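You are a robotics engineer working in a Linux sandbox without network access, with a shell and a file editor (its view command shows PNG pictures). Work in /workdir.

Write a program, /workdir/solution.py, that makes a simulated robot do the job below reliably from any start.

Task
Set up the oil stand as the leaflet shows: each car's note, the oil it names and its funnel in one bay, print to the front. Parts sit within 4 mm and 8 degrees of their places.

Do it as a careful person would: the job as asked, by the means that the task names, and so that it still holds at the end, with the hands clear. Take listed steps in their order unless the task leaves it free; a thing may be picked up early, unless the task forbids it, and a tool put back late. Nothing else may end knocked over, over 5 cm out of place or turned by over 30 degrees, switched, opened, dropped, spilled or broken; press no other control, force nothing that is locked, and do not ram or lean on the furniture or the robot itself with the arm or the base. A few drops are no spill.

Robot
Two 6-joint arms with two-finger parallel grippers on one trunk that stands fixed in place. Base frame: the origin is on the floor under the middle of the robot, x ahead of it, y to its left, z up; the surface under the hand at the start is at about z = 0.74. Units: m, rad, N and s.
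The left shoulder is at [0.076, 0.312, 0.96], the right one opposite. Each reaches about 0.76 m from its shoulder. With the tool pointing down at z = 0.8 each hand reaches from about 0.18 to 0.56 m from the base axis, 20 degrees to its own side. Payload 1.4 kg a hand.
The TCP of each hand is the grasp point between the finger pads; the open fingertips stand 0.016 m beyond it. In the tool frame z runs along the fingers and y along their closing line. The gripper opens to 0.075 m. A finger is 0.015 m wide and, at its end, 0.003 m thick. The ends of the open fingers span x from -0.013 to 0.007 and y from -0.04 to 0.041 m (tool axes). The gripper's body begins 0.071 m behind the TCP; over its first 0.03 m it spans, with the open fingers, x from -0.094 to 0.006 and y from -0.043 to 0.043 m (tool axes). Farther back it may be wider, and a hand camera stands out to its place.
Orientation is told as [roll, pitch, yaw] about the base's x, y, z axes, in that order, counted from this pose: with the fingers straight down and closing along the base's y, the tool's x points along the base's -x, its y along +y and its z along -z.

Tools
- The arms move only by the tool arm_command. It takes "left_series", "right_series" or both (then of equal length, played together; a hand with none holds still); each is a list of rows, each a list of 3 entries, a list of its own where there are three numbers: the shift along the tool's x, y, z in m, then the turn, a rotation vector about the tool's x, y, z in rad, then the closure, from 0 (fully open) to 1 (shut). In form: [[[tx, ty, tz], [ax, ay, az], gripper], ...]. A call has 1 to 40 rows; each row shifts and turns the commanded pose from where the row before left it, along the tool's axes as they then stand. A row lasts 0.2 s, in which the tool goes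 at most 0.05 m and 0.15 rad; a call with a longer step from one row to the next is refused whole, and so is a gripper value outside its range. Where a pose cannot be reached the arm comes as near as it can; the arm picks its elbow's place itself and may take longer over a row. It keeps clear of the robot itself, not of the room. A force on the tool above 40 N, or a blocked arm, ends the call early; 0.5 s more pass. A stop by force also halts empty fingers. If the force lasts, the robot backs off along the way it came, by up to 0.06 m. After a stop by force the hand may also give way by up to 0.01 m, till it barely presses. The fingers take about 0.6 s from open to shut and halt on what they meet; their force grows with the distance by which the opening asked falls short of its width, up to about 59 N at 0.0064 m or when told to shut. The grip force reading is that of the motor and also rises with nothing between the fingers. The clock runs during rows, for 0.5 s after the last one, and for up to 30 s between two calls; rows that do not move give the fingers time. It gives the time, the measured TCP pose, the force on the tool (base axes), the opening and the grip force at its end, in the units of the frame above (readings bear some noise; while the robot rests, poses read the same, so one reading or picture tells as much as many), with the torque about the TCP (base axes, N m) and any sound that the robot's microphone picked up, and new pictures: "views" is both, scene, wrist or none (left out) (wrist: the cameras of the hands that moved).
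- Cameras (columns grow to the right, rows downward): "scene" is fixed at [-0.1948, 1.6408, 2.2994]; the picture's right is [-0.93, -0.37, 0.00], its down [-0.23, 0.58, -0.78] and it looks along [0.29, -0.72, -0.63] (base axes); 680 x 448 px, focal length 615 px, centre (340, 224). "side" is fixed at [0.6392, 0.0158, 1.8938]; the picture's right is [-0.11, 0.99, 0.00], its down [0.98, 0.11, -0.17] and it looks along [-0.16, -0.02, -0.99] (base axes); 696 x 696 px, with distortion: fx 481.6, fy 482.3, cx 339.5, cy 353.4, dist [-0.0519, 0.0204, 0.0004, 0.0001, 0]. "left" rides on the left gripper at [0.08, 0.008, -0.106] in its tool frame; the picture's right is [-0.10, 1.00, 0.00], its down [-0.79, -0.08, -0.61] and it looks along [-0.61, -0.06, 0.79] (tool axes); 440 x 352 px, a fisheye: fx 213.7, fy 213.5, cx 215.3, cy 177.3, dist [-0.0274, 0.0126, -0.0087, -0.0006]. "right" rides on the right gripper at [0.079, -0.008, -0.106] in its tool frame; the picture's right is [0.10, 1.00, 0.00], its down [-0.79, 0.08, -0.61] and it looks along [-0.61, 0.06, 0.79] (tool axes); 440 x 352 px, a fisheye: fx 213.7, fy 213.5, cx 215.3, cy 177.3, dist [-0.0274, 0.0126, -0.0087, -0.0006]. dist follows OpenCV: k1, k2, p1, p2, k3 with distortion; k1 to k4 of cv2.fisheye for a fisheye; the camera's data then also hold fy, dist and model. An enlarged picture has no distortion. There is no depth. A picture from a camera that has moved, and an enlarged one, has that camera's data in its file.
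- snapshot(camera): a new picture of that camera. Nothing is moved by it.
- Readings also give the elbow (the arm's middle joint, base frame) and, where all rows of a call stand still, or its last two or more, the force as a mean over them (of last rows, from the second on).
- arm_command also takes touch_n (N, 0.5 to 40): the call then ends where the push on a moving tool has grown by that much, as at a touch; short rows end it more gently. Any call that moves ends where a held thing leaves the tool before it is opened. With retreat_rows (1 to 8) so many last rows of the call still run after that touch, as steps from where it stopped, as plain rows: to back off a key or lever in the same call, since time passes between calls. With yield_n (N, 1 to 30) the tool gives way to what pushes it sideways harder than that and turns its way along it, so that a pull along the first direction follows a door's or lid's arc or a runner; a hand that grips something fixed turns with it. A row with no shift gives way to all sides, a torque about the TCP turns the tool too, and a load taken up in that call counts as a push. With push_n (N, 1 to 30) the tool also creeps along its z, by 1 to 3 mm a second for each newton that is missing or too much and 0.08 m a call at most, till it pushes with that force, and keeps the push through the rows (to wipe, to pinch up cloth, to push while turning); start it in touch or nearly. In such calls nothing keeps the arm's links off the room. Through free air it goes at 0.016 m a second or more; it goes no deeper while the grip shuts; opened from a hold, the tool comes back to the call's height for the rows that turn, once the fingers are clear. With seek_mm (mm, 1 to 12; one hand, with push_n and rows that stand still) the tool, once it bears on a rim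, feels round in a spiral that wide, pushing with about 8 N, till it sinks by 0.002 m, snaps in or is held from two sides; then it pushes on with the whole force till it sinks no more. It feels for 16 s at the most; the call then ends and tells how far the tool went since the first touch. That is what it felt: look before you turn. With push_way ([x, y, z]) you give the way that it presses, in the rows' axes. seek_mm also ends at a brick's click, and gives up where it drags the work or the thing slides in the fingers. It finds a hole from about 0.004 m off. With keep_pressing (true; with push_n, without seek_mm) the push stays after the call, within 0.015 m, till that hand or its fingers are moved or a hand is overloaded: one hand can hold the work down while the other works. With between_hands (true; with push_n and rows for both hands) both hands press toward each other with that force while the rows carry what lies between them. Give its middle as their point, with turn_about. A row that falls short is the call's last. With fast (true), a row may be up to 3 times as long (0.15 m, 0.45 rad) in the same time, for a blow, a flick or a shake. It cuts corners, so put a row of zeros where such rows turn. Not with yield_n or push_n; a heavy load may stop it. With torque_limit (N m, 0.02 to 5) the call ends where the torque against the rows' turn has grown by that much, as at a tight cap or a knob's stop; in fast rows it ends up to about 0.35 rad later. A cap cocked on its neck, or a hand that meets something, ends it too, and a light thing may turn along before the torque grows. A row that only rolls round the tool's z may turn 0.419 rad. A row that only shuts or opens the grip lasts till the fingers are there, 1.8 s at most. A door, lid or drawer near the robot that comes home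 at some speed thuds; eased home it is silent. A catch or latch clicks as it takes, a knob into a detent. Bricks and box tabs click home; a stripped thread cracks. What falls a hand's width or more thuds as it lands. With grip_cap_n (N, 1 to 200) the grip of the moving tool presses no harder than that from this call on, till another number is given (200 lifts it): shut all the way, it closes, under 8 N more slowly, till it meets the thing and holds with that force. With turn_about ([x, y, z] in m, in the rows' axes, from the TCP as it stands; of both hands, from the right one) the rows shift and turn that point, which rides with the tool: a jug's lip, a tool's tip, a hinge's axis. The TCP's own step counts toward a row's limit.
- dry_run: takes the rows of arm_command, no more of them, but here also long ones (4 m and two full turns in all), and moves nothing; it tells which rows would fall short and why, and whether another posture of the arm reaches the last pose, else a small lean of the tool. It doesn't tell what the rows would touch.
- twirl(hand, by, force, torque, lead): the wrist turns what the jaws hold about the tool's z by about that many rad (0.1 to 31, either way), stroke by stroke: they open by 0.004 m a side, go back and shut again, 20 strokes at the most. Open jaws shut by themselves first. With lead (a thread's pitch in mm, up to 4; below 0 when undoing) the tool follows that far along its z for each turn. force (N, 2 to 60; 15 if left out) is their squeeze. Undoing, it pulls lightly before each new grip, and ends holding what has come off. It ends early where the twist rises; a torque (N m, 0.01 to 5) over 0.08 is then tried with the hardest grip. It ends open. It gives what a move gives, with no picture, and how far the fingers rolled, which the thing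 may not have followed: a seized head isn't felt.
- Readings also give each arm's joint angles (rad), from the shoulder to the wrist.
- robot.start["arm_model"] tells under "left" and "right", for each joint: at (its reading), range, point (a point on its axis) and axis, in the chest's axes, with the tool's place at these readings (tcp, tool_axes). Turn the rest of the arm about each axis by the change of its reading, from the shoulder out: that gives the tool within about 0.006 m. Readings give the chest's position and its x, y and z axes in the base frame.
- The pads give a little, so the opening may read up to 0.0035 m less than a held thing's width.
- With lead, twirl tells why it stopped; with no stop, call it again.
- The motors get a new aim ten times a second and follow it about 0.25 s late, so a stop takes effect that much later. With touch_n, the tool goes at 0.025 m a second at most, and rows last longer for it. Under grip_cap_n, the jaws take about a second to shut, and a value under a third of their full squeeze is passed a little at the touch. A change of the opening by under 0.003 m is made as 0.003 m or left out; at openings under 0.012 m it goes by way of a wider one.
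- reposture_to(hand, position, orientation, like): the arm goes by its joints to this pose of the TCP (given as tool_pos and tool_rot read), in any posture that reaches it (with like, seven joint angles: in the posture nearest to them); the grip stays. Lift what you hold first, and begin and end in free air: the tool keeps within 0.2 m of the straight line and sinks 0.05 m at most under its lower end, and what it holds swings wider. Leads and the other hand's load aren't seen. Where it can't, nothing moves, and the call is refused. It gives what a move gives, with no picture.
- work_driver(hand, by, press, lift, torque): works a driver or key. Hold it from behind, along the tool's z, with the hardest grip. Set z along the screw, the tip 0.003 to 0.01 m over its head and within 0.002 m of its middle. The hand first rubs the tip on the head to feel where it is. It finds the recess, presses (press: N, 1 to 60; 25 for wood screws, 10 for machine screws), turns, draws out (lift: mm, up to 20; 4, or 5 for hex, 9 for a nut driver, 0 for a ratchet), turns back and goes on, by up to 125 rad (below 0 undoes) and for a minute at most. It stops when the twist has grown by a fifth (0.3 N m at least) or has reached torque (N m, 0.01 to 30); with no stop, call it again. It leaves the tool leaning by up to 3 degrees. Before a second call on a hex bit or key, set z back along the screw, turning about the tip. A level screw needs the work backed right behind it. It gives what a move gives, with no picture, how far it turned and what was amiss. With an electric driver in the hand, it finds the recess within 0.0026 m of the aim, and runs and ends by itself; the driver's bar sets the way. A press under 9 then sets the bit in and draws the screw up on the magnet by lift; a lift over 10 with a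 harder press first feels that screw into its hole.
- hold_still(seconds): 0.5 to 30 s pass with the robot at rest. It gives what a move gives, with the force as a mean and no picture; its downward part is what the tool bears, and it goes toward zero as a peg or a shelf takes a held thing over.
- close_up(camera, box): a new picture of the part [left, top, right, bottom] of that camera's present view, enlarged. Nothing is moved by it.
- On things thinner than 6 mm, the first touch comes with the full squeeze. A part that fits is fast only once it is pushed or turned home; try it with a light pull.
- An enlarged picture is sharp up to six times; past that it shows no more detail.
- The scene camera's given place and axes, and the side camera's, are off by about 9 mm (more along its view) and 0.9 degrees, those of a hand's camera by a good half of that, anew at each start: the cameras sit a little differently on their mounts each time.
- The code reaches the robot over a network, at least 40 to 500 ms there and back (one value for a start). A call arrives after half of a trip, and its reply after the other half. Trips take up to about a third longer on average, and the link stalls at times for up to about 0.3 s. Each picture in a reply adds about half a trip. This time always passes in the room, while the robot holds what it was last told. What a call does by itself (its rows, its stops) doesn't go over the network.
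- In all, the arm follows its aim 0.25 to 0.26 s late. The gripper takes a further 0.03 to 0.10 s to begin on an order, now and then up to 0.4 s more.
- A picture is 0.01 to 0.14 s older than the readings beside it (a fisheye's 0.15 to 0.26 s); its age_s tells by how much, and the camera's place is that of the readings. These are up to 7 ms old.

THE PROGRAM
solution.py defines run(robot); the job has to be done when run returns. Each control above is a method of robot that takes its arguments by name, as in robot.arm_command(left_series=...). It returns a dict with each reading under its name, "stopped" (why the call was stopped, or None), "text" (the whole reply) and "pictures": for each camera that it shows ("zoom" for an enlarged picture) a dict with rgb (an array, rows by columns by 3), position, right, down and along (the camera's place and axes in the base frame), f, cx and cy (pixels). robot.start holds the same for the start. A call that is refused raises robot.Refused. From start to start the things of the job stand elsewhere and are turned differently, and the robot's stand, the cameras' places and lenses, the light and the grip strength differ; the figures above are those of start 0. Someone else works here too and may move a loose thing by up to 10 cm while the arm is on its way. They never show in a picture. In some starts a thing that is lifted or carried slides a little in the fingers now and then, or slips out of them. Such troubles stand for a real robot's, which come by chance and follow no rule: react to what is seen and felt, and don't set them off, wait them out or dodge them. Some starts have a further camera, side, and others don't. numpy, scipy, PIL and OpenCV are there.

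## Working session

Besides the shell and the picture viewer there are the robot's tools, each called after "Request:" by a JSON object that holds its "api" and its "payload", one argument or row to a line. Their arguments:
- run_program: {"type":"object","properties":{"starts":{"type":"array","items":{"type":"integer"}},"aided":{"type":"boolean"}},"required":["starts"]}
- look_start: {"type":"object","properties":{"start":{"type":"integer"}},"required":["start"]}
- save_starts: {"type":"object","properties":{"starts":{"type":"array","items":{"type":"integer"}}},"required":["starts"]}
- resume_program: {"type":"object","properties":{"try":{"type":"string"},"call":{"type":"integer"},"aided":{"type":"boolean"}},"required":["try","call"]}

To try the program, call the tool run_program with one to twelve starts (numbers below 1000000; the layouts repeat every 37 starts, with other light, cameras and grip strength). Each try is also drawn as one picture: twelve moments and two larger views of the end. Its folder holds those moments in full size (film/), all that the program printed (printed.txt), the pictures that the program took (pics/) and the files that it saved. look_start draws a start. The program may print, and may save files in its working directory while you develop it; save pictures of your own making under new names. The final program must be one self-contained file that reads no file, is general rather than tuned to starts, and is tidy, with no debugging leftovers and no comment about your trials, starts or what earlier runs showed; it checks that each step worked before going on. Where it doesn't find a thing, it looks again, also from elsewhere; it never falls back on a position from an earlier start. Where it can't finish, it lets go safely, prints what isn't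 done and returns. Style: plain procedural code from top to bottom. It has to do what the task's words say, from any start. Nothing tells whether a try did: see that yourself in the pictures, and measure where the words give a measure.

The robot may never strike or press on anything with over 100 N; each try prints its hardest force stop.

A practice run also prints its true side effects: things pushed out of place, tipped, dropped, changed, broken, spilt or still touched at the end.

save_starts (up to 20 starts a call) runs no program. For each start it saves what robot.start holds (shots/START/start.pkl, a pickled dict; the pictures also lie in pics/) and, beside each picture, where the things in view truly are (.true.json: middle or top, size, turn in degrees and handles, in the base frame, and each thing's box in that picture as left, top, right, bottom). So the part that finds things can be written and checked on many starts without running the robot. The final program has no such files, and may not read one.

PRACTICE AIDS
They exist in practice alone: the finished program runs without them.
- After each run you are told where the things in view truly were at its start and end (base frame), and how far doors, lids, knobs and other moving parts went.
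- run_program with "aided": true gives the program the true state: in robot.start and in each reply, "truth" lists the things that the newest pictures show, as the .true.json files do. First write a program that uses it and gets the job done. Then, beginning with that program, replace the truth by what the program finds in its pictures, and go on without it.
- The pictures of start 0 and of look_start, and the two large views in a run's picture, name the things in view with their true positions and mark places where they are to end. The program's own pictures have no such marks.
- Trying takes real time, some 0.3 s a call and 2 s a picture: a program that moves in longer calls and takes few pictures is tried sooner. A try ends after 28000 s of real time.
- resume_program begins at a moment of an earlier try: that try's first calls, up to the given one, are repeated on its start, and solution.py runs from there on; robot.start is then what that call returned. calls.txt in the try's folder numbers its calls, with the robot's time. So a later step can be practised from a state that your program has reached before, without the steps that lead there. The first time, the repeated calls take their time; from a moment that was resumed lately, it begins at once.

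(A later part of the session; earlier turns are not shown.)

View /workdir/v/a.png

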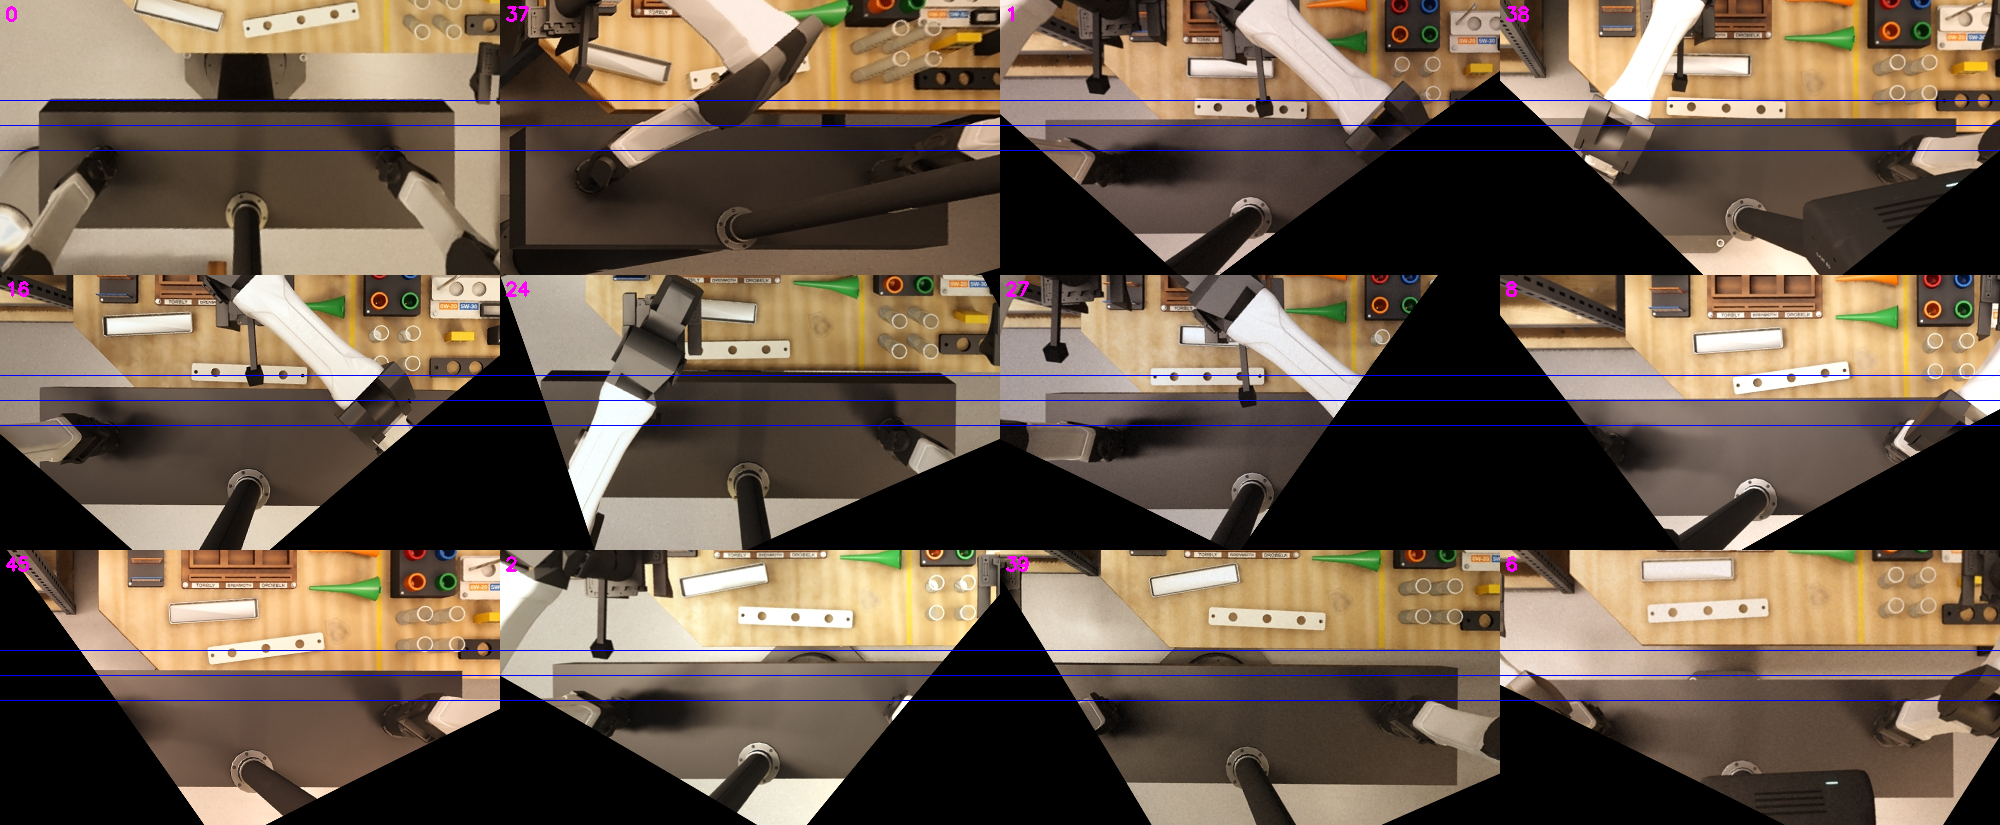

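```bash
cd /workdir && ls && cat p_geom.py p_shapes.py p_vision.py
```

```text
ex1.py
ex2.py
ex3.py
ex4.py
ex5.py
ex_base.py
fitstand.py
handview.py
kin0.py
mont.py
p_geom.py
p_shapes.py
p_vision.py
piclib.py
pics
runs
shots
solution.py
start0
t1.py
t10.py
t11.py
t12.py
t2.py
t3.py
t4.py
t5.py
t6.py
t7.py
t8.py
t9.py
t9b.py
t_dev.py
t_run.py
truthlib.py
v
import numpy as np
import cv2
from scipy.optimize import least_squares
from scipy.spatial.transform import Rotation

# ---------------------------------------------------------------- poses

X, Y, Z = np.eye(3)
DOWN = np.diag([-1.0, 1.0, -1.0])


def vec(*values):
    return np.array(values, float)


def unit(v):
    return v / np.maximum(np.linalg.norm(v, axis=-1, keepdims=True), 1e-12)


def pose(R=np.eye(3), p=(0.0, 0.0, 0.0)):
    R, p = np.asarray(R, float), np.asarray(p, float)
    T = np.zeros(np.broadcast_shapes(R.shape[:-2], p.shape[:-1]) + (4, 4))
    T[..., :3, :3], T[..., :3, 3], T[..., 3, 3] = R, p, 1.0
    return T


def shift(p):
    return pose(p=p)


def turn(axis, angle):
    w = np.asarray(angle, float)[..., None] * axis
    return pose(Rotation.from_rotvec(w.reshape(-1, 3)).as_matrix().reshape(w.shape + (3,)))


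def inv(T):
    R = np.swapaxes(T[..., :3, :3], -1, -2)
    return pose(R, -(R @ T[..., :3, 3:])[..., 0])


def apply(T, points):
    return points @ np.swapaxes(T[..., :3, :3], -1, -2) + T[..., None, :3, 3]


def rotvec(T):
    return Rotation.from_matrix(T[..., :3, :3]).as_rotvec()


def step(d):
    """The pose of a shift d[:3] and a rotation vector d[3:]."""
    return pose(Rotation.from_rotvec(d[..., 3:]).as_matrix(), d[..., :3])


def unstep(T):
    return np.concatenate([T[..., :3, 3], rotvec(T)], -1)


# ---------------------------------------------------------------- kinematics

SIDE = {"left": 1.0, "right": -1.0}
UPPER, FORE, FORE_BEND, WRIST = 0.264, 0.25224, 0.24017, 0.074
GRIP_POINT = vec(0.044, 0.0, 0.1663)
LOW = vec(-2.5, -1.53, 0.30, -1.535, -1.53, -2.059)
HIGH = vec(2.5, 2.05, 3.05, 1.535, 1.53, 2.059)


def arm_root(hand):
    return vec(0.06, 0.3 * SIDE[hand], 0.96)


def joint_frames(hand, q):
    """Frames at the six joints and at the TCP. Joints: swing, three pitches, side bend, roll."""
    q = np.asarray(q, float)
    swing = shift(arm_root(hand)) @ turn(Z, q[..., 0])
    shoulder = swing @ shift(0.02 * X) @ turn(Y, q[..., 1])
    elbow = shoulder @ shift(UPPER * Z) @ turn(Y, q[..., 2] - FORE_BEND)
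    pitch = elbow @ shift(FORE * Z) @ turn(Y, q[..., 3] + FORE_BEND - np.pi)
    bend = pitch @ shift(-WRIST * Z) @ turn(X, q[..., 4])
    roll = bend @ turn(Z, q[..., 5])
    return [swing, shoulder, elbow, pitch, bend, roll, roll @ pose(DOWN, DOWN @ GRIP_POINT)]


def forward(hand, q):
    return joint_frames(hand, q)[-1]


def inverse(hand, T):
    """Joint angles for tool poses, and how far (rad) they stay within the joints' ranges."""
    wrist = T[..., :3, 3] - T[..., :3, :3] @ GRIP_POINT - arm_root(hand)
    swing = np.arctan2(wrist[..., 1], wrist[..., 0])
    M = turn(Z, -swing)[..., :3, :3] @ T[..., :3, :3] @ DOWN
    pitch = np.arctan2(M[..., 0, 2], M[..., 2, 2])
    out = np.hypot(wrist[..., 0], wrist[..., 1]) - 0.02 + WRIST * np.sin(pitch)
    up = wrist[..., 2] + WRIST * np.cos(pitch)
    cosine = (out ** 2 + up ** 2 - UPPER ** 2 - FORE ** 2) / (2 * UPPER * FORE)
    fold = np.arccos(np.clip(cosine, -1, 1))
    shoulder = np.arctan2(out, up) - np.arctan2(FORE * np.sin(fold), UPPER + FORE * np.cos(fold))
    elbow = fold + FORE_BEND
    q = np.stack([swing, shoulder, elbow, pitch - shoulder - elbow + np.pi,
                  -np.arcsin(np.clip(M[..., 1, 2], -1, 1)), np.arctan2(M[..., 1, 0], M[..., 1, 1])], -1)
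    return q, np.minimum(q - LOW, HIGH - q).min(-1) - np.maximum(cosine - 1, 0)


def read_pose(reply, hand):
    return pose(Rotation.from_euler("xyz", reply[hand + "_tool_rot"]).as_matrix() @ DOWN, reply[hand + "_tool_pos"])


def read_joints(reply, hand):
    q, s = np.array(reply[hand + "_joint angles"]), SIDE[hand]
    return vec(-s * q[0], q[1], q[3], q[4], s * (q[5] - np.pi / 2), s * q[6])

# ---------------------------------------------------------------- shapes
# A shape has solids (boxes with rounded upright edges: middle, half sizes, radius), edges (point,
# tangent, way out, the two faces that meet there, the tone on the inner side) and marks (point,
# tone, weight: above zero where that tone should show, below zero where it should not).

MM = 0.001
TONES = ["light", "dark", "brown", "white", "steel", "green", "blue", "orange", "red", "grey", "black"]


def solid(x, y, z0, z1, hx, hy, radius=0.0):
    return vec(x, y, (z0 + z1) / 2, hx, hy, (z1 - z0) / 2, radius) * MM


def ring(hx, hy, radius, nx, ny, arc):
    """Corners of a rounded rectangle, anticlockwise."""
    points = []
    for k, count in enumerate((nx, ny, nx, ny)):
        signs = vec(*((1, 1), (-1, 1), (-1, -1), (1, -1), (1, 1))[k:k + 2])
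        angles = (k + np.linspace(0, 1, arc + 1)) * np.pi / 2
        first, second = signs * (hx - radius, hy - radius)
        bend = first + radius * np.c_[np.cos(angles), np.sin(angles)]
        points += [bend[:-1], bend[-1] + np.arange(count)[:, None] / max(count, 1) * (second - first)]
    return np.vstack(points)


def loft(sections, tone, at=(0, 0), pitch=5.0, arc=6):
    """Edges of a closed body through sections (z, half x, half y, corner radius), in mm."""
    sections = vec(*sections)
    nx, ny = np.ceil(2 * (sections[:, 1:3] - sections[:, 3:]).max(0) / pitch).astype(int)
    levels = [a + (b - a) * t for a, b in zip(sections, sections[1:])
              for t in np.linspace(0, 1, int(np.ceil((b[0] - a[0]) / pitch)), endpoint=False)] + [sections[-1]]
    V = np.array([np.insert(ring(*s[1:], nx, ny, arc) + at, 2, s[0], axis=1) for s in levels]) * MM
    W = np.roll(V, -1, 1)
    N = unit(np.cross(W[1:] - V[:-1], V[1:] - W[:-1]))
    lid = np.broadcast_to(Z, N[:1].shape)
    rows = []
    for a, b, n, m in ((V[:-1], V[1:], N, np.roll(N, 1, 1)),
                       (V, W, np.concatenate([-lid, N]), np.concatenate([N, lid]))):
        for front, back in ((n, m), (m, n)):
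            rows.append(np.concatenate([(a + b) / 2, unit(b - a), n + m, front, back], -1).reshape(-1, 15))
    rows = np.vstack(rows)
    rows = rows[(rows[:, 9:12] * rows[:, 12:15]).sum(1) < 0.9999]
    return np.insert(rows, 15, TONES.index(tone), axis=1)


def outline(x, y, z, hx, hy, radius, tone, pitch=5.0):
    """Edges of a rounded rectangle drawn on a face that looks up, in mm."""
    nx, ny = np.ceil(2 * vec(hx - radius, hy - radius) / pitch).astype(int)
    V = np.insert(ring(hx, hy, radius, nx, ny, int(np.ceil(radius / 2.5))) + (x, y), 2, z, axis=1) * MM
    W = np.roll(V, -1, 0)
    D = unit(W - V)
    return np.c_[(V + W) / 2, D, np.cross(D, Z), np.tile(vec(0, 0, 1, 0, 0, 0, TONES.index(tone)), (len(V), 1))]


def moved(edges, T):
    out = edges.copy()
    out[:, :15] = (edges[:, :15].reshape(-1, 5, 3) @ T[:3, :3].T).reshape(-1, 15)
    out[:, :3] += T[:3, 3]
    return out


def disc(z, radius):
    return z, radius, radius, radius


def hoop(z, hx, hy, radius, pitch=16.0):
    """Points round a rounded rectangle at a height."""
    nx, ny = np.ceil(2 * vec(hx - radius, hy - radius) / pitch).astype(int)
    return np.insert(ring(hx, hy, radius, nx, ny, int(np.ceil(1.6 * radius / pitch))), 2, z, axis=1)


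def marks(tone, weight, *points):
    points = np.vstack(points) * MM
    return np.c_[points, np.tile(vec(TONES.index(tone), weight / len(points)), (len(points), 1))]


def shape(solids, edges, tints):
    skin = [hoop(z, *s[[3, 4, 6]], 0.01) + (*s[:2], 0)
            for s in solids for z in s[2] + np.linspace(-1, 1, 2 + int(s[5] / 0.008)) * s[5]]
    return {"solids": np.array(solids), "edges": np.vstack(edges), "marks": np.vstack(tints), "skin": np.vstack(skin)}


# The stand's frame is the frame of the whole job. It lies on the bench under the middle of the
# stand's plate, x points to the back. Every part's own frame is parallel to it once the part is set.
BAY = {"orange": 78.0, "blue": 0.0, "green": -78.0}
PLATE, SLOT_X, POCKET_X, RAIL_X, POST_Y, POST_TOP = 10.4, -60.5, -10.5, 49.5, 123.0, 108.4


def stand_shape():
    solids = [solid(0, 0, 0, PLATE, 82.3, 132, 6), solid(SLOT_X, 0, 0, 20.9, 9, 117),
              solid(POCKET_X, 0, 0, 27.7, 28.8, 117), solid(RAIL_X, 0, 0, 16, 31.3, 117)]
    edges = [loft([(0, 82.3, 132, 6), (PLATE, 82.3, 132, 6)], "dark", pitch=7),
             outline(SLOT_X, 0, 20.9, 8.85, 116.7, 2, "light", 9),
             outline(POCKET_X, 0, 27.7, 28.8, 116.7, 2, "light", 7),
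             outline(RAIL_X, 0, 16, 31, 116.7, 2, "light", 9), outline(RAIL_X, 0, 16, 26.15, 104.3, 0, "dark", 7)]
    for y in BAY.values():
        edges += [outline(SLOT_X, y, 20.9, 1.75, 35, 0, "dark", 7), outline(POCKET_X, y, 27.7, 22.5, 30.5, 0, "dark"),
                  outline(-76.5, y, PLATE, 5.6, 31, 0, "light", 4)]
    for side in (-1, 1):
        y = side * POST_Y
        solids += [solid(RAIL_X, y, 0, POST_TOP, 7, 7, 7), solid(RAIL_X, y, 0, 125.4, 4, 4, 4)]
        edges += [outline(RAIL_X, y, POST_TOP, 7, 7, 7, "white"), outline(-75.5, side * 124, 11.4, 6, 6, 6, "light")]
    inside = np.vstack([hoop(10, 79, 129, 6), hoop(10, 74, 124, 6), hoop(10, 60, 110, 6, 30)])
    tints = [marks("brown", 1, inside[(inside[:, 0] > -68) | (np.abs(np.abs(inside[:, 1]) - 39) < 7)]),
             marks("brown", -1, hoop(3, 87, 137, 9), hoop(0, 94, 144, 14, 24), hoop(0, 108, 158, 20, 30))]
    return {**shape(solids, edges, tints), "hides_itself": True}


def tray_shape():
    tints = [marks("steel", 1, hoop(9, 13, 92, 0, 14)), marks("steel", -1, hoop(9, 33, 112, 0, 20), hoop(9, 9, 124, 0, 250))]
    return shape([solid(0, 0, 0, 18, 24.5, 102.5, 6)], [outline(0, 0, 17.8, 23.8, 101.8, 6, "steel")], tints)


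def rail_shape():
    holes = [(y, 10.45) for y in BAY.values()] + [(y, 4.6) for y in (-POST_Y, POST_Y)]
    edges = [outline(0, 0, 12, 20, 133, 5.6, "white")] + [outline(0, y, 12, r, r, r, "dark") for y, r in holes]
    tints = [marks("white", 1, hoop(12, 15, 128, 0, 16)), marks("white", -0.7, hoop(6, 30, 143, 0, 24)),
             marks("white", -0.3, *[hoop(12, 4, 4, 0) + (0, y, 0) for y in BAY.values()])]
    return shape([solid(0, 0, 0, 12, 20, 133, 5.6)], edges, tints)


FUNNEL = [disc(0, 4.4), disc(85.5, 10), disc(142, 27.4)]


def funnel_shape(tone):
    """Its frame lies in the tip, z points to the mouth, the tab to -y."""
    def hoops(heights, grow, pitch):
        return [hoop(*disc(z, np.interp(z, *vec(*FUNNEL).T[:2]) + grow), pitch) for z in heights]
    solids = [solid(0, 0, low, *disc(high, r)) for low, high, r in
              ((0, 40, 6.5), (40, 88, 10), (88, 106, 15), (106, 124, 21), (124, 142, 28))]
    tints = [marks(tone, 1, *hoops((6, 25, 45, 65, 85), -4, 30), *hoops((105, 122, 137), -5, 16)),
             marks(tone, -1, *hoops((5, 35, 65, 90, 115, 138), 9, 30), [(0, 0, -10)] * 3, hoop(*disc(156, 20), 30))]
    return shape(solids + [solid(0, -32, 139, 142, 6.5, 6)], [loft(FUNNEL, tone, pitch=4, arc=8)], tints)


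def bottle_shape(tone, cap):
    """Its label looks to -x."""
    body = loft([(0, 17.5, 25.5, 10), (3.5, 21, 29, 12.5), (100, 21, 29, 12.5), (105, 20.1, 28, 11.5), disc(119.5, 10.5)], tone)
    body = body[((body[:, 9:12] * body[:, 12:15]).sum(1) > 0.3) & (body[:, 2] < 0.117) | (body[:, 2] < 1e-4)]
    solids = [solid(0, 0, 0, 106, 21, 29, 12), solid(0, 0, 106, 114, 17, 22, 12), solid(0, 0, 114, 146, 15, 15, 15)]
    tints = [marks(tone, 0.7, *[hoop(z, 16, 24, 10, 20) for z in (9, 45, 88, 100)]),
             marks(cap, 0.3, hoop(*disc(133, 10)), hoop(*disc(142, 10))),
             marks(tone, -0.7, *[hoop(z, 29, 37, 18, 30) for z in (2, 50, 100)]), marks(cap, -0.3, hoop(*disc(146, 24)))]
    return shape(solids, [body, loft([disc(128.5, 14.9), disc(145.3, 14.9)], cap, pitch=4)], tints)


def note_shape(tone):
    """Its print looks to -x."""
    def border(half, top, low):
        return [(0, y, top) for y in np.linspace(-half, half, 9)] + [(0, y, z) for y in (-half, half) for z in range(low, 46, 8)]
    edges = loft([(0, 1, 34, 0), (48, 1, 34, 0)], tone, pitch=3, arc=0)
    tints = [marks(tone, 1, border(32.3, 46.2, 14)), marks(tone, -1, border(40, 56, 20))]
    return shape([solid(0, 0, 0, 48, 1, 34)], [edges], tints)


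def rack_shape():
    tints = [marks("black", 1, hoop(12, 49, 37, 0, 12)), marks("black", -1, hoop(3, 64, 52, 0, 16))]
    return shape([solid(0, 0, 0, 14, 54, 42, 4)], [loft([(0, 54, 42, 4), (14, 54, 42, 4)], "black")], tints)


def neighbours():
    """Room to be kept out of: the bench, the two leaflets, the viscosity rig and the shelf."""
    def leaflet(x, y):
        return [(shift(vec(x, y, 0) * MM) @ turn(Y, 0.5), np.array([solid(25, 0, 0, 305, 25, 218)])),
                (np.eye(4), np.array([solid(x + 100, y, 0, 8, 100, 218)]))]
    rig = [solid(-185, -600, 0, 86, 85, 240), solid(-42, -412, 0, 57, 62, 61), solid(-130, -800, 0, 180, 160, 290)]
    shelf = shift(vec(-45, 435, 0) * MM) @ turn(Z, -0.285), np.array([solid(200, 400, -700, 1000, 215, 400)])
    return [(np.eye(4), np.array([solid(0, 0, -50, 0, 900, 1200)])), (np.eye(4), np.array(rig)), shelf,
            *leaflet(198, -10), *leaflet(132, -657)]
# ---------------------------------------------------------------- pictures


def to_pixels(pic, v):
    """Pixels of points given in the camera's frame."""
    r = np.maximum(np.hypot(v[..., 0], v[..., 1]), 1e-9)
    angle = np.arctan2(r, v[..., 2])
    if pic.get("model") == "fisheye":
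        radius = angle * np.polyval(np.r_[pic["dist"][::-1], 1], np.minimum(angle, 1.3) ** 2)
    else:
        radius = np.tan(np.minimum(angle, 1.5))
    focal = vec(pic["f"], pic.get("fy", pic["f"]))
    return v[..., :2] * (radius / r)[..., None] * focal + (pic["cx"] - 0.5, pic["cy"] - 0.5)


def project(pic, points):
    return to_pixels(pic, (points - pic["T"][:3, 3]) @ pic["T"][:3, :3])


def sample(image, uv):
    flat = uv.reshape(-1, uv.shape[-2], 2).astype(np.float32)
    parts = [cv2.remap(image, flat[i:i + 30000], None, cv2.INTER_LINEAR) for i in range(0, len(flat), 30000)]
    return np.concatenate(parts).reshape(uv.shape[:-1] + image.shape[2:])


def blocked(points, eye, bodies, grow=0.0):
    """Which points lie, seen from the eye, behind one of the bodies (pairs of pose and solids)."""
    hidden = np.zeros(len(points), bool)
    for T, solids in bodies:
        p, e = apply(inv(T), points), apply(inv(T), eye[None])
        ray = unit(e - p) + 1e-12
        start = (p + 0.002 * ray)[:, None] - solids[:, :3]
        half = solids[:, 3:6] + grow
        a, b = (-half - start) / ray[:, None], (half - start) / ray[:, None]
        enter, leave = np.minimum(a, b).max(-1), np.maximum(a, b).min(-1)
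        hidden |= ((leave > np.maximum(enter, 0)) & (enter < np.linalg.norm(e - p, axis=1)[:, None])).any(1)
    return hidden


def seen_edges(pic, form, T, others):
    """The edges of a shape that a picture should show: points, pixels, outward normals, tones."""
    eye = pic["T"][:3, 3]
    E = form["edges"]
    view = apply(inv(T), eye[None]) - E[:, :3]
    E = E[((E[:, 9:12] * view).sum(1) > 0) & ((E[:, 12:15] * view).sum(1) <= 0)]
    E = moved(E, T)
    plane = np.cross(E[:, 3:6], unit(eye - E[:, :3]))
    uv = project(pic, E[:, :3])
    keep = (np.linalg.norm(plane, axis=1) > 0.45) & (sample(pic["free"], uv[None])[0] > 0.99)
    E, plane, uv = E[keep], plane[keep], uv[keep]
    keep = ~blocked(E[:, :3], eye, others, 0.0015)
    if form.get("hides_itself"):
        keep &= ~blocked(E[:, :3], eye, [(T, form["solids"])], -0.0005)
    E, plane, uv = E[keep], plane[keep], uv[keep]
    normal = unit(project(pic, E[:, :3] + 1e-4 * E[:, 3:6]) - uv)[:, ::-1] * (1, -1)
    outward = plane * np.sign((plane * E[:, 6:9]).sum(1))[:, None]
    normal *= np.sign(((project(pic, E[:, :3] + 1e-4 * outward) - uv) * normal).sum(1))[:, None]
    return E[:, :3], uv, normal, E[:, 15].astype(int)


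def find_edges(pic, uv, normal, tones, reach):
    """Along each normal: how far off the likeliest edge of the right colour is, and how clear it is."""
    t = np.arange(-reach - 2.0, reach + 2.1, 0.5 if reach < 6 else 1.0)
    gap = int(round(1 / (t[1] - t[0])))
    line = uv[:, None] + t[:, None] * normal[:, None]
    side = (normal[:, ::-1] * (1, -1))[:, None]
    colour = sum(sample(pic["rgb"], line + s * side) for s in (-1, 0, 1)) / 3
    tone = np.zeros(line.shape[:2], np.float32)
    for k in np.unique(tones):
        tone[tones == k] = sample(tone_map(pic, TONES[k]), line[tones == k])
    middle = slice(2 * gap, -2 * gap)
    slope = np.linalg.norm(colour[:, 3 * gap:-gap] - colour[:, gap:-3 * gap], axis=-1)
    clear = np.clip(tone[:, :-4 * gap] - tone[:, 4 * gap:], 0, 1) * np.clip((slope - 3) / 12, 0, 1)
    clear *= sample(pic["free"], line[:, middle]) > 0.99
    clear[:, 1:-1] *= (slope[:, 1:-1] >= slope[:, 2:]) & (slope[:, 1:-1] >= slope[:, :-2])
    t = t[middle]
    k = 1 + (clear * np.exp(-(t / reach) ** 2))[:, 1:-1].argmax(1)
    rows = np.arange(len(k))
    a, b, c = slope[rows, k - 1], slope[rows, k], slope[rows, k + 1]
    return t[k] + np.clip(0.5 * (a - c) / np.minimum(a - 2 * b + c, -1e-6), -1, 1) / gap, clear[rows, k]


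def fit(pics, form, T, spread, about=None, others=(), reaches=(6, 4, 3, 2, 2)):
    """Lay a shape's edges on those in the pictures. It may move by about `spread` in the frame `about`.

    Gives the pose, the share of its edges that were met, their number, and the information matrix."""
    about = T if about is None else about
    own, x = inv(about) @ T, np.zeros(6)
    for reach in reaches:
        T = about @ step(x * spread) @ own
        marks = []
        for pic in pics:
            points, uv, normal, tones = seen_edges(pic, form, T, others)
            if len(points):
                offset, clear = find_edges(pic, uv, normal, tones, reach)
                marks.append((pic, apply(inv(about @ step(x * spread)), points), uv + offset[:, None] * normal, normal, clear))
        if sum(len(m[1]) for m in marks) < 8:
            return T, 0.0, 0, np.zeros((6, 6))
        clear = np.concatenate([m[4] for m in marks])
        for width in (1.0, 0.7, 0.5):
            trials = about @ step((x + np.vstack([np.zeros(6), 1e-3 * np.eye(6)])) * spread)
            miss = np.hstack([((project(pic, apply(trials, points)) - goal) * normal).sum(-1)
                              for pic, points, goal, normal, _ in marks])
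            J = (miss[1:] - miss[0]).T * 1e3
            weight = clear / (1 + (miss[0] / (width * max(reach - 0.7, 1))) ** 2) ** 2
            weight *= min(1, 80 / max(weight.sum(), 1)) / (0.3 * reach) ** 2
            H = J.T @ (J * weight[:, None])
            x -= np.linalg.solve(H + np.eye(6), J.T @ (weight * miss[0]) + x)
    met = np.minimum(2 * clear, 1) * np.exp(-(miss[0] / 1.2) ** 2)
    return about @ step(x * spread) @ own, met.mean(), len(met), H / np.outer(spread, spread)
```

```bash
cd /workdir && cat t_dev.py ex_base.py truthlib.py mont.py; echo ------; cat t5.py; echo -----; cat t8.py
```

```text
import pickle,glob,json,time
from PIL import Image
np.set_printoptions(precision=2,suppress=True,linewidth=170)
def given(p):
    U,_,V=np.linalg.svd(np.c_[p['right'],p['down'],p['along']]); return pose(U@V,p['position'])
def draw(pic,items,scale=2,others=()):
    im=cv2.resize(np.clip(pic['rgb'],0,255).astype('u1'),None,fx=scale,fy=scale,interpolation=cv2.INTER_CUBIC)
    for form,T,col in items:
        P,uv,n,t=seen_edges(pic,form,T,others)
        for u in uv: cv2.circle(im,tuple(np.round(((u+.5)*scale-.5)*16).astype(int)),13,col,-1,cv2.LINE_AA,4)
    return im
def sheet(ims,cols=2,out='v/a.png'):
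    h=max(i.shape[0] for i in ims);w=max(i.shape[1] for i in ims); cols=min(cols,len(ims))
    o=np.zeros((h*((len(ims)+cols-1)//cols),w*cols,3),'u1')
    for k,i in enumerate(ims): o[h*(k//cols):,w*(k%cols):][:i.shape[0],:i.shape[1]]=i
    Image.fromarray(o).save('/workdir/'+out)
import pickle,time,os
np.set_printoptions(precision=4,suppress=True,linewidth=160)
LOG=[]
S={}
HANDPTS=np.array([[0,0.04,0.016],[0,-0.04,0.016],[0.1,0,-0.09],[-0.094,0.07,-0.06],[-0.094,-0.07,-0.06],[0.01,0.07,-0.06],[0.01,-0.07,-0.06]])
def tool(p,yaw=0,tilt=0,az=0):
    a=np.radians(az)
    return shift(p)@turn(vec(np.sin(a),-np.cos(a),0),np.radians(tilt))@turn(Z,np.radians(yaw))@pose(DOWN)
def setup(robot):
    S['robot']=robot; S['last']=robot.start
    for h in ('left','right'):
        S[h+'cmd']=read_pose(robot.start,h); S[h+'g']=0.
    LOG.append(('start',None,dict(robot.start)))
def rows(h,path,g):
    out=[];T=S[h+'cmd']
    for N in path:
        d=unstep(inv(T)@N); out.append([d[:3].tolist(),d[3:].tolist(),g]); T=N
    return out
def send(h,path,g=None,tag='',quiet=False,**kw):
    if g is not None: S[h+'g']=g
    for i in range(0,len(path),40):
        part=path[i:i+40]
        r=S['robot'].arm_command(**{h+'_series':rows(h,part,S[h+'g'])},**kw)
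        S[h+'cmd']=part[-1]; S['last']=r
    M=read_pose(r,h); C=S[h+'cmd']
    if not quiet or r['stopped']: print(tag,h,'t',r['clock'],'dp',((M[:3,3]-C[:3,3])*1e3).round(1),'dq',np.degrees(read_joints(r,h)-inverse(h,C)[0]).round(2),'F',r[h+'_contact_force'],'w',r[h+'_gripper_width'],r['stopped'])
    LOG.append(('move',(h,C,tag),r)); return r
def jpath(h,G):
    q0=inverse(h,S[h+'cmd'])[0]; q1,m=inverse(h,G)
    assert m>0,(q1,m)
    n=2
    while True:
        path=list(forward(h,q0+(q1-q0)*np.arange(1,n+1)[:,None]/n))
        rr=rows(h,path,0)
        if max(np.linalg.norm(x[0]) for x in rr)<0.035 and max(np.linalg.norm(x[1]) for x in rr)<0.13: return path
        n+=1
def goj(h,G,g=None,**kw):
    path=jpath(h,G)
    return send(h,path+[path[-1]]*2,g,**kw)
def gol(h,G,g=None,step=0.02,**kw):
    T=S[h+'cmd']; w=rotvec(G@inv(T)); d=G[:3,3]-T[:3,3]
    n=int(max(np.linalg.norm(d)/step,np.linalg.norm(w)/0.1))+1
    path=[pose(turn(w,(i+1)/n)[:3,:3]@T[:3,:3],T[:3,3]+d*(i+1)/n) for i in range(n)]
    return send(h,path+[path[-1]]*2,g,**kw)
def snap(c,tag=''):
    r=S['robot'].snapshot(camera=c); LOG.append(('snap',(c,tag),r)); return r['pictures'][c]
def zoom(c,box,tag=''):
    r=S['robot'].close_up(camera=c,box=[int(b) for b in box]); LOG.append(('zoom',(c,tag),r)); return r['pictures']['zoom']
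def pix(p,X):
    v=np.array([p['right'],p['down'],p['along']])@(np.array(X)-p['position'])
    if p.get('model')=='fisheye':
        r=np.hypot(*v[:2]); th=np.arctan2(r,v[2]); return np.array([p['cx'],p['cy']])+p['f']*th*v[:2]/r
    return np.array([p['cx'],p['cy']])+p['f']*v[:2]/v[2]
def zoomat(c,X,half,tag=''):
    p=S['robot'].start['pictures'][c]; u=pix(p,X); hp=half*p['f']/np.linalg.norm(np.array(X)-p['position'])
    H,W=p['rgb'].shape[:2]
    return zoom(c,[max(0,u[0]-hp),max(0,u[1]-hp),min(W,u[0]+hp),min(H,u[1]+hp)],tag)
def done(): pickle.dump(LOG,open('log.pkl','wb'))
import json,pickle,numpy as np
def truth(s):
    th={}
    for c in ['side','scene','left','right']:
        for t in json.load(open(f'/workdir/shots/{s}/pics/000_{c}.true.json'))['things']:
            th[t['name']]=t
    return th
def start(s): return pickle.load(open(f'/workdir/shots/{s}/start.pkl','rb'))
import sys
from PIL import Image,ImageDraw
def mont(files,out,cols=3,size=None):
    ims=[Image.open(f).convert('RGB') for f in files]
    if size: ims=[i.resize((size,int(size*i.size[1]/i.size[0])),Image.LANCZOS) for i in ims]
    w=max(i.size[0] for i in ims);h=max(i.size[1] for i in ims)
    o=Image.new('RGB',(w*min(cols,len(ims)),h*((len(ims)+cols-1)//cols)))
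    for k,i in enumerate(ims):
        ImageDraw.Draw(i).text((3,3),files[k].split('/')[-1][:-4],fill=(255,0,255),font_size=14); o.paste(i,(w*(k%cols),h*(k//cols)))
    o.save(out)
if __name__=='__main__':
    mont(sys.argv[3:],'/workdir/v/m.png',int(sys.argv[1]),int(sys.argv[2]) or None)
------
import sys
from scipy.spatial import cKDTree
def tone_map(pic,name):
    if name not in pic:
        l=np.log(pic['rgb']+20)
        r,g,b=l[...,0],l[...,1],l[...,2]
        pic[name]={'light':g/.35,'dark':-g/.35,'white':b/.35,'green':(g-r)/.3,'blue':(b-r)/.3,'orange':(r-b)/.3,'grey':(b-2*r)/.3,'steel':(b-r)/.2,'black':-l.max(2)/.3}[name]
    return pic[name]
def prep(p):
    pic=dict(p); pic['T']=given(p); pic['rgb']=cv2.GaussianBlur(p['rgb'].astype('f4'),(0,0),0.7)
    free=np.zeros(p['rgb'].shape[:2],'f4'); free[3:-3,3:-3]=1; pic['free']=free; return pic
ST=stand_shape(); ST['hides_itself']=True
def register(pic,T):
    P,uv,n,t=seen_edges(pic,ST,T,[])
    l=cv2.GaussianBlur(tone_map(pic,'light'),(0,0),2); sg=np.where(t==1,-1,1)
    g=np.dstack([cv2.Sobel(l,-1,1,0),cv2.Sobel(l,-1,0,1)])/8*pic['free'][...,None]
    a=np.arange(-0.045,0.045,3/pic['f'])
    W=np.stack(np.meshgrid(a,a,[0]),-1).reshape(-1,3)
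    C=pic['T']; Pc=apply(inv(C),P[::3]); sc=[]
    for i in range(0,len(W),3000):
        U=to_pixels(pic,Pc@Rotation.from_rotvec(W[i:i+3000]).as_matrix().transpose(0,2,1))
        sc.append(np.clip(-(sample(g,U)*n[::3]).sum(-1)*sg[::3],-0.05,0.1).mean(1))
    i=np.concatenate(sc).argmax(); T1=C@step(np.r_[0,0,0,W[i]])@inv(C)@T
    return fit([pic],ST,T1,vec(.008,.008,.02,.02,.02,.02),about=C,reaches=(10,8,6,5,4,3,3,2,2))
data=[]
for s in (8,17,22,36):
    L=pickle.load(open(f'runs/005_start{s}/log.pkl','rb')); tr={t['name']:t for t in L[0][2]['truth']}
    n=tr['orange oil note']['centre']; S=shift([n[0]+0.02,n[1]-0.215,0.74])
    for l in L:
        if l[0]!='zoom': continue
        pic=prep(l[2]['pictures']['zoom'])
        if l[1][1]=='stand':
            T1,met,cnt,H=register(pic,S); corr=S@inv(T1); print(s,l[1],met,cnt,((corr@pic['T'])[:3,3]-pic['T'][:3,3])*1e3)
            if met<0.4: corr=None
        if corr is None: continue
        pic['T']=corr@pic['T']
        data.append(dict(s=s,tag=l[1],pic={k:v for k,v in pic.items() if k not in TONES and k!='free'}|{'rgb':l[2]['pictures']['zoom']['rgb']},tr=tr,S=S))
pickle.dump(data,open('v/zooms.pkl','wb'))
-----
import sys
from scipy.spatial import cKDTree
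def tone_map(pic,name):
    if name not in pic:
        l=np.log(pic['rgb']+20)
        r,g,b=l[...,0],l[...,1],l[...,2]
        pic[name]={'light':g/.35,'dark':-g/.35,'white':b/.35,'green':(g-r)/.3,'blue':(b-r)/.3,'orange':(r-b)/.3,'grey':(b-2*r)/.3,'steel':(b-r)/.2,'black':-l.max(2)/.3}[name]
    return pic[name]
def prep(p):
    pic=dict(p); pic['T']=given(p); pic['rgb']=cv2.GaussianBlur(p['rgb'].astype('f4'),(0,0),0.7)
    free=np.zeros(p['rgb'].shape[:2],'f4'); free[3:-3,3:-3]=1; pic['free']=free; return pic
ST=stand_shape(); ST['hides_itself']=True
out=pickle.load(open('v/fing.pkl','rb'))
KZ=vec(15,8,0,-10,-22,-34,-44); KB=vec(11,5,-5,-20,-35)
def ridges(p,w):
    rows=[]
    A=np.c_[p[0]+0*KZ,p[1:8],KZ]; B=np.c_[p[8:13],p[13:18],KB]
    for s in (-1,1):
        for R,o in ((A,1),(B,-1)):
            V=np.vstack([np.linspace(a,b,5,endpoint=False) for a,b in zip(R,R[1:])]+[R[-1:]])*MM; V[:,1]=s*(w/2+V[:,1])
            rows.append(np.c_[(V[1:]+V[:-1])/2,unit(V[1:]-V[:-1]),np.tile(vec(0,s*o,0,1,0,0,0,0,0,TONES.index('black')),(len(V)-1,1))])
    return {'edges':np.vstack(rows)}
p0=vec(6.5,2,3,5,8,12,16,19, -7,-13,-20,-32,-48, 0,0,0.5,1,2); n=len(p0)
obs=[]
for k,o in enumerate(out):
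    for p in o['pics']:
        if p['w']<0.03: continue
        pic=prep(p); obs.append((pic,k,p['rel'],p['w']))
sm=vec(.0013,.0007,.0007,.0015,.006,.008); x=np.zeros(n+36)
def cam(x,o): return out[o[1]]['mount']@step(x[n+6*o[1]:][:6]*sm)@o[2]
def pts(x,o):
    o[0]['T']=cam(x,o); return project(o[0],ridges(p0+x[:n],o[3])['edges'][:,:3])
for reach in (14,10,7,5,4,3,3,2):
    G=[]
    for o in obs:
        uv=pts(x,o); E=ridges(p0+x[:n],o[3])['edges']
        nr=unit(project(o[0],E[:,:3]+1e-4*E[:,3:6])-uv)[:,::-1]*(1,-1); nr*=np.sign(((project(o[0],E[:,:3]+1e-4*E[:,6:9])-uv)*nr).sum(1))[:,None]
        off,cl=find_edges(o[0],uv,nr,E[:,15].astype(int),reach); G.append((uv+off[:,None]*nr,nr,cl))
    def res(x): return np.concatenate([((pts(x,o)-g)*nr).sum(1)*cl*0.8 for o,(g,nr,cl) in zip(obs,G)]+[x[:n]/4,x[n:]])
    x=least_squares(res,x,loss='cauchy',f_scale=reach/4,max_nfev=8).x
print('x',(p0+x[:n])[0],'t',(p0+x[:n])[1:8],'bx',(p0+x[:n])[8:13],'bg',(p0+x[:n])[13:]); print(x[n:].reshape(6,6)); r=res(x); print(np.median(np.abs(r[r!=0])))
ims=[]
for o in obs[2::4]+obs[3::8]:
    o[0]['T']=cam(x,o); ims.append(draw(o[0],[(ridges(p0+x[:n],o[3]),np.eye(4),(0,255,0))],1.6)[150*(o[0]['rgb'].shape[0]<400):][:420])
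sheet(ims,3)
for k,o in enumerate(out): o['mount2']=o['mount']@step(x[n+6*k:][:6]*sm)
pickle.dump(out,open('v/fing.pkl','wb'))
```

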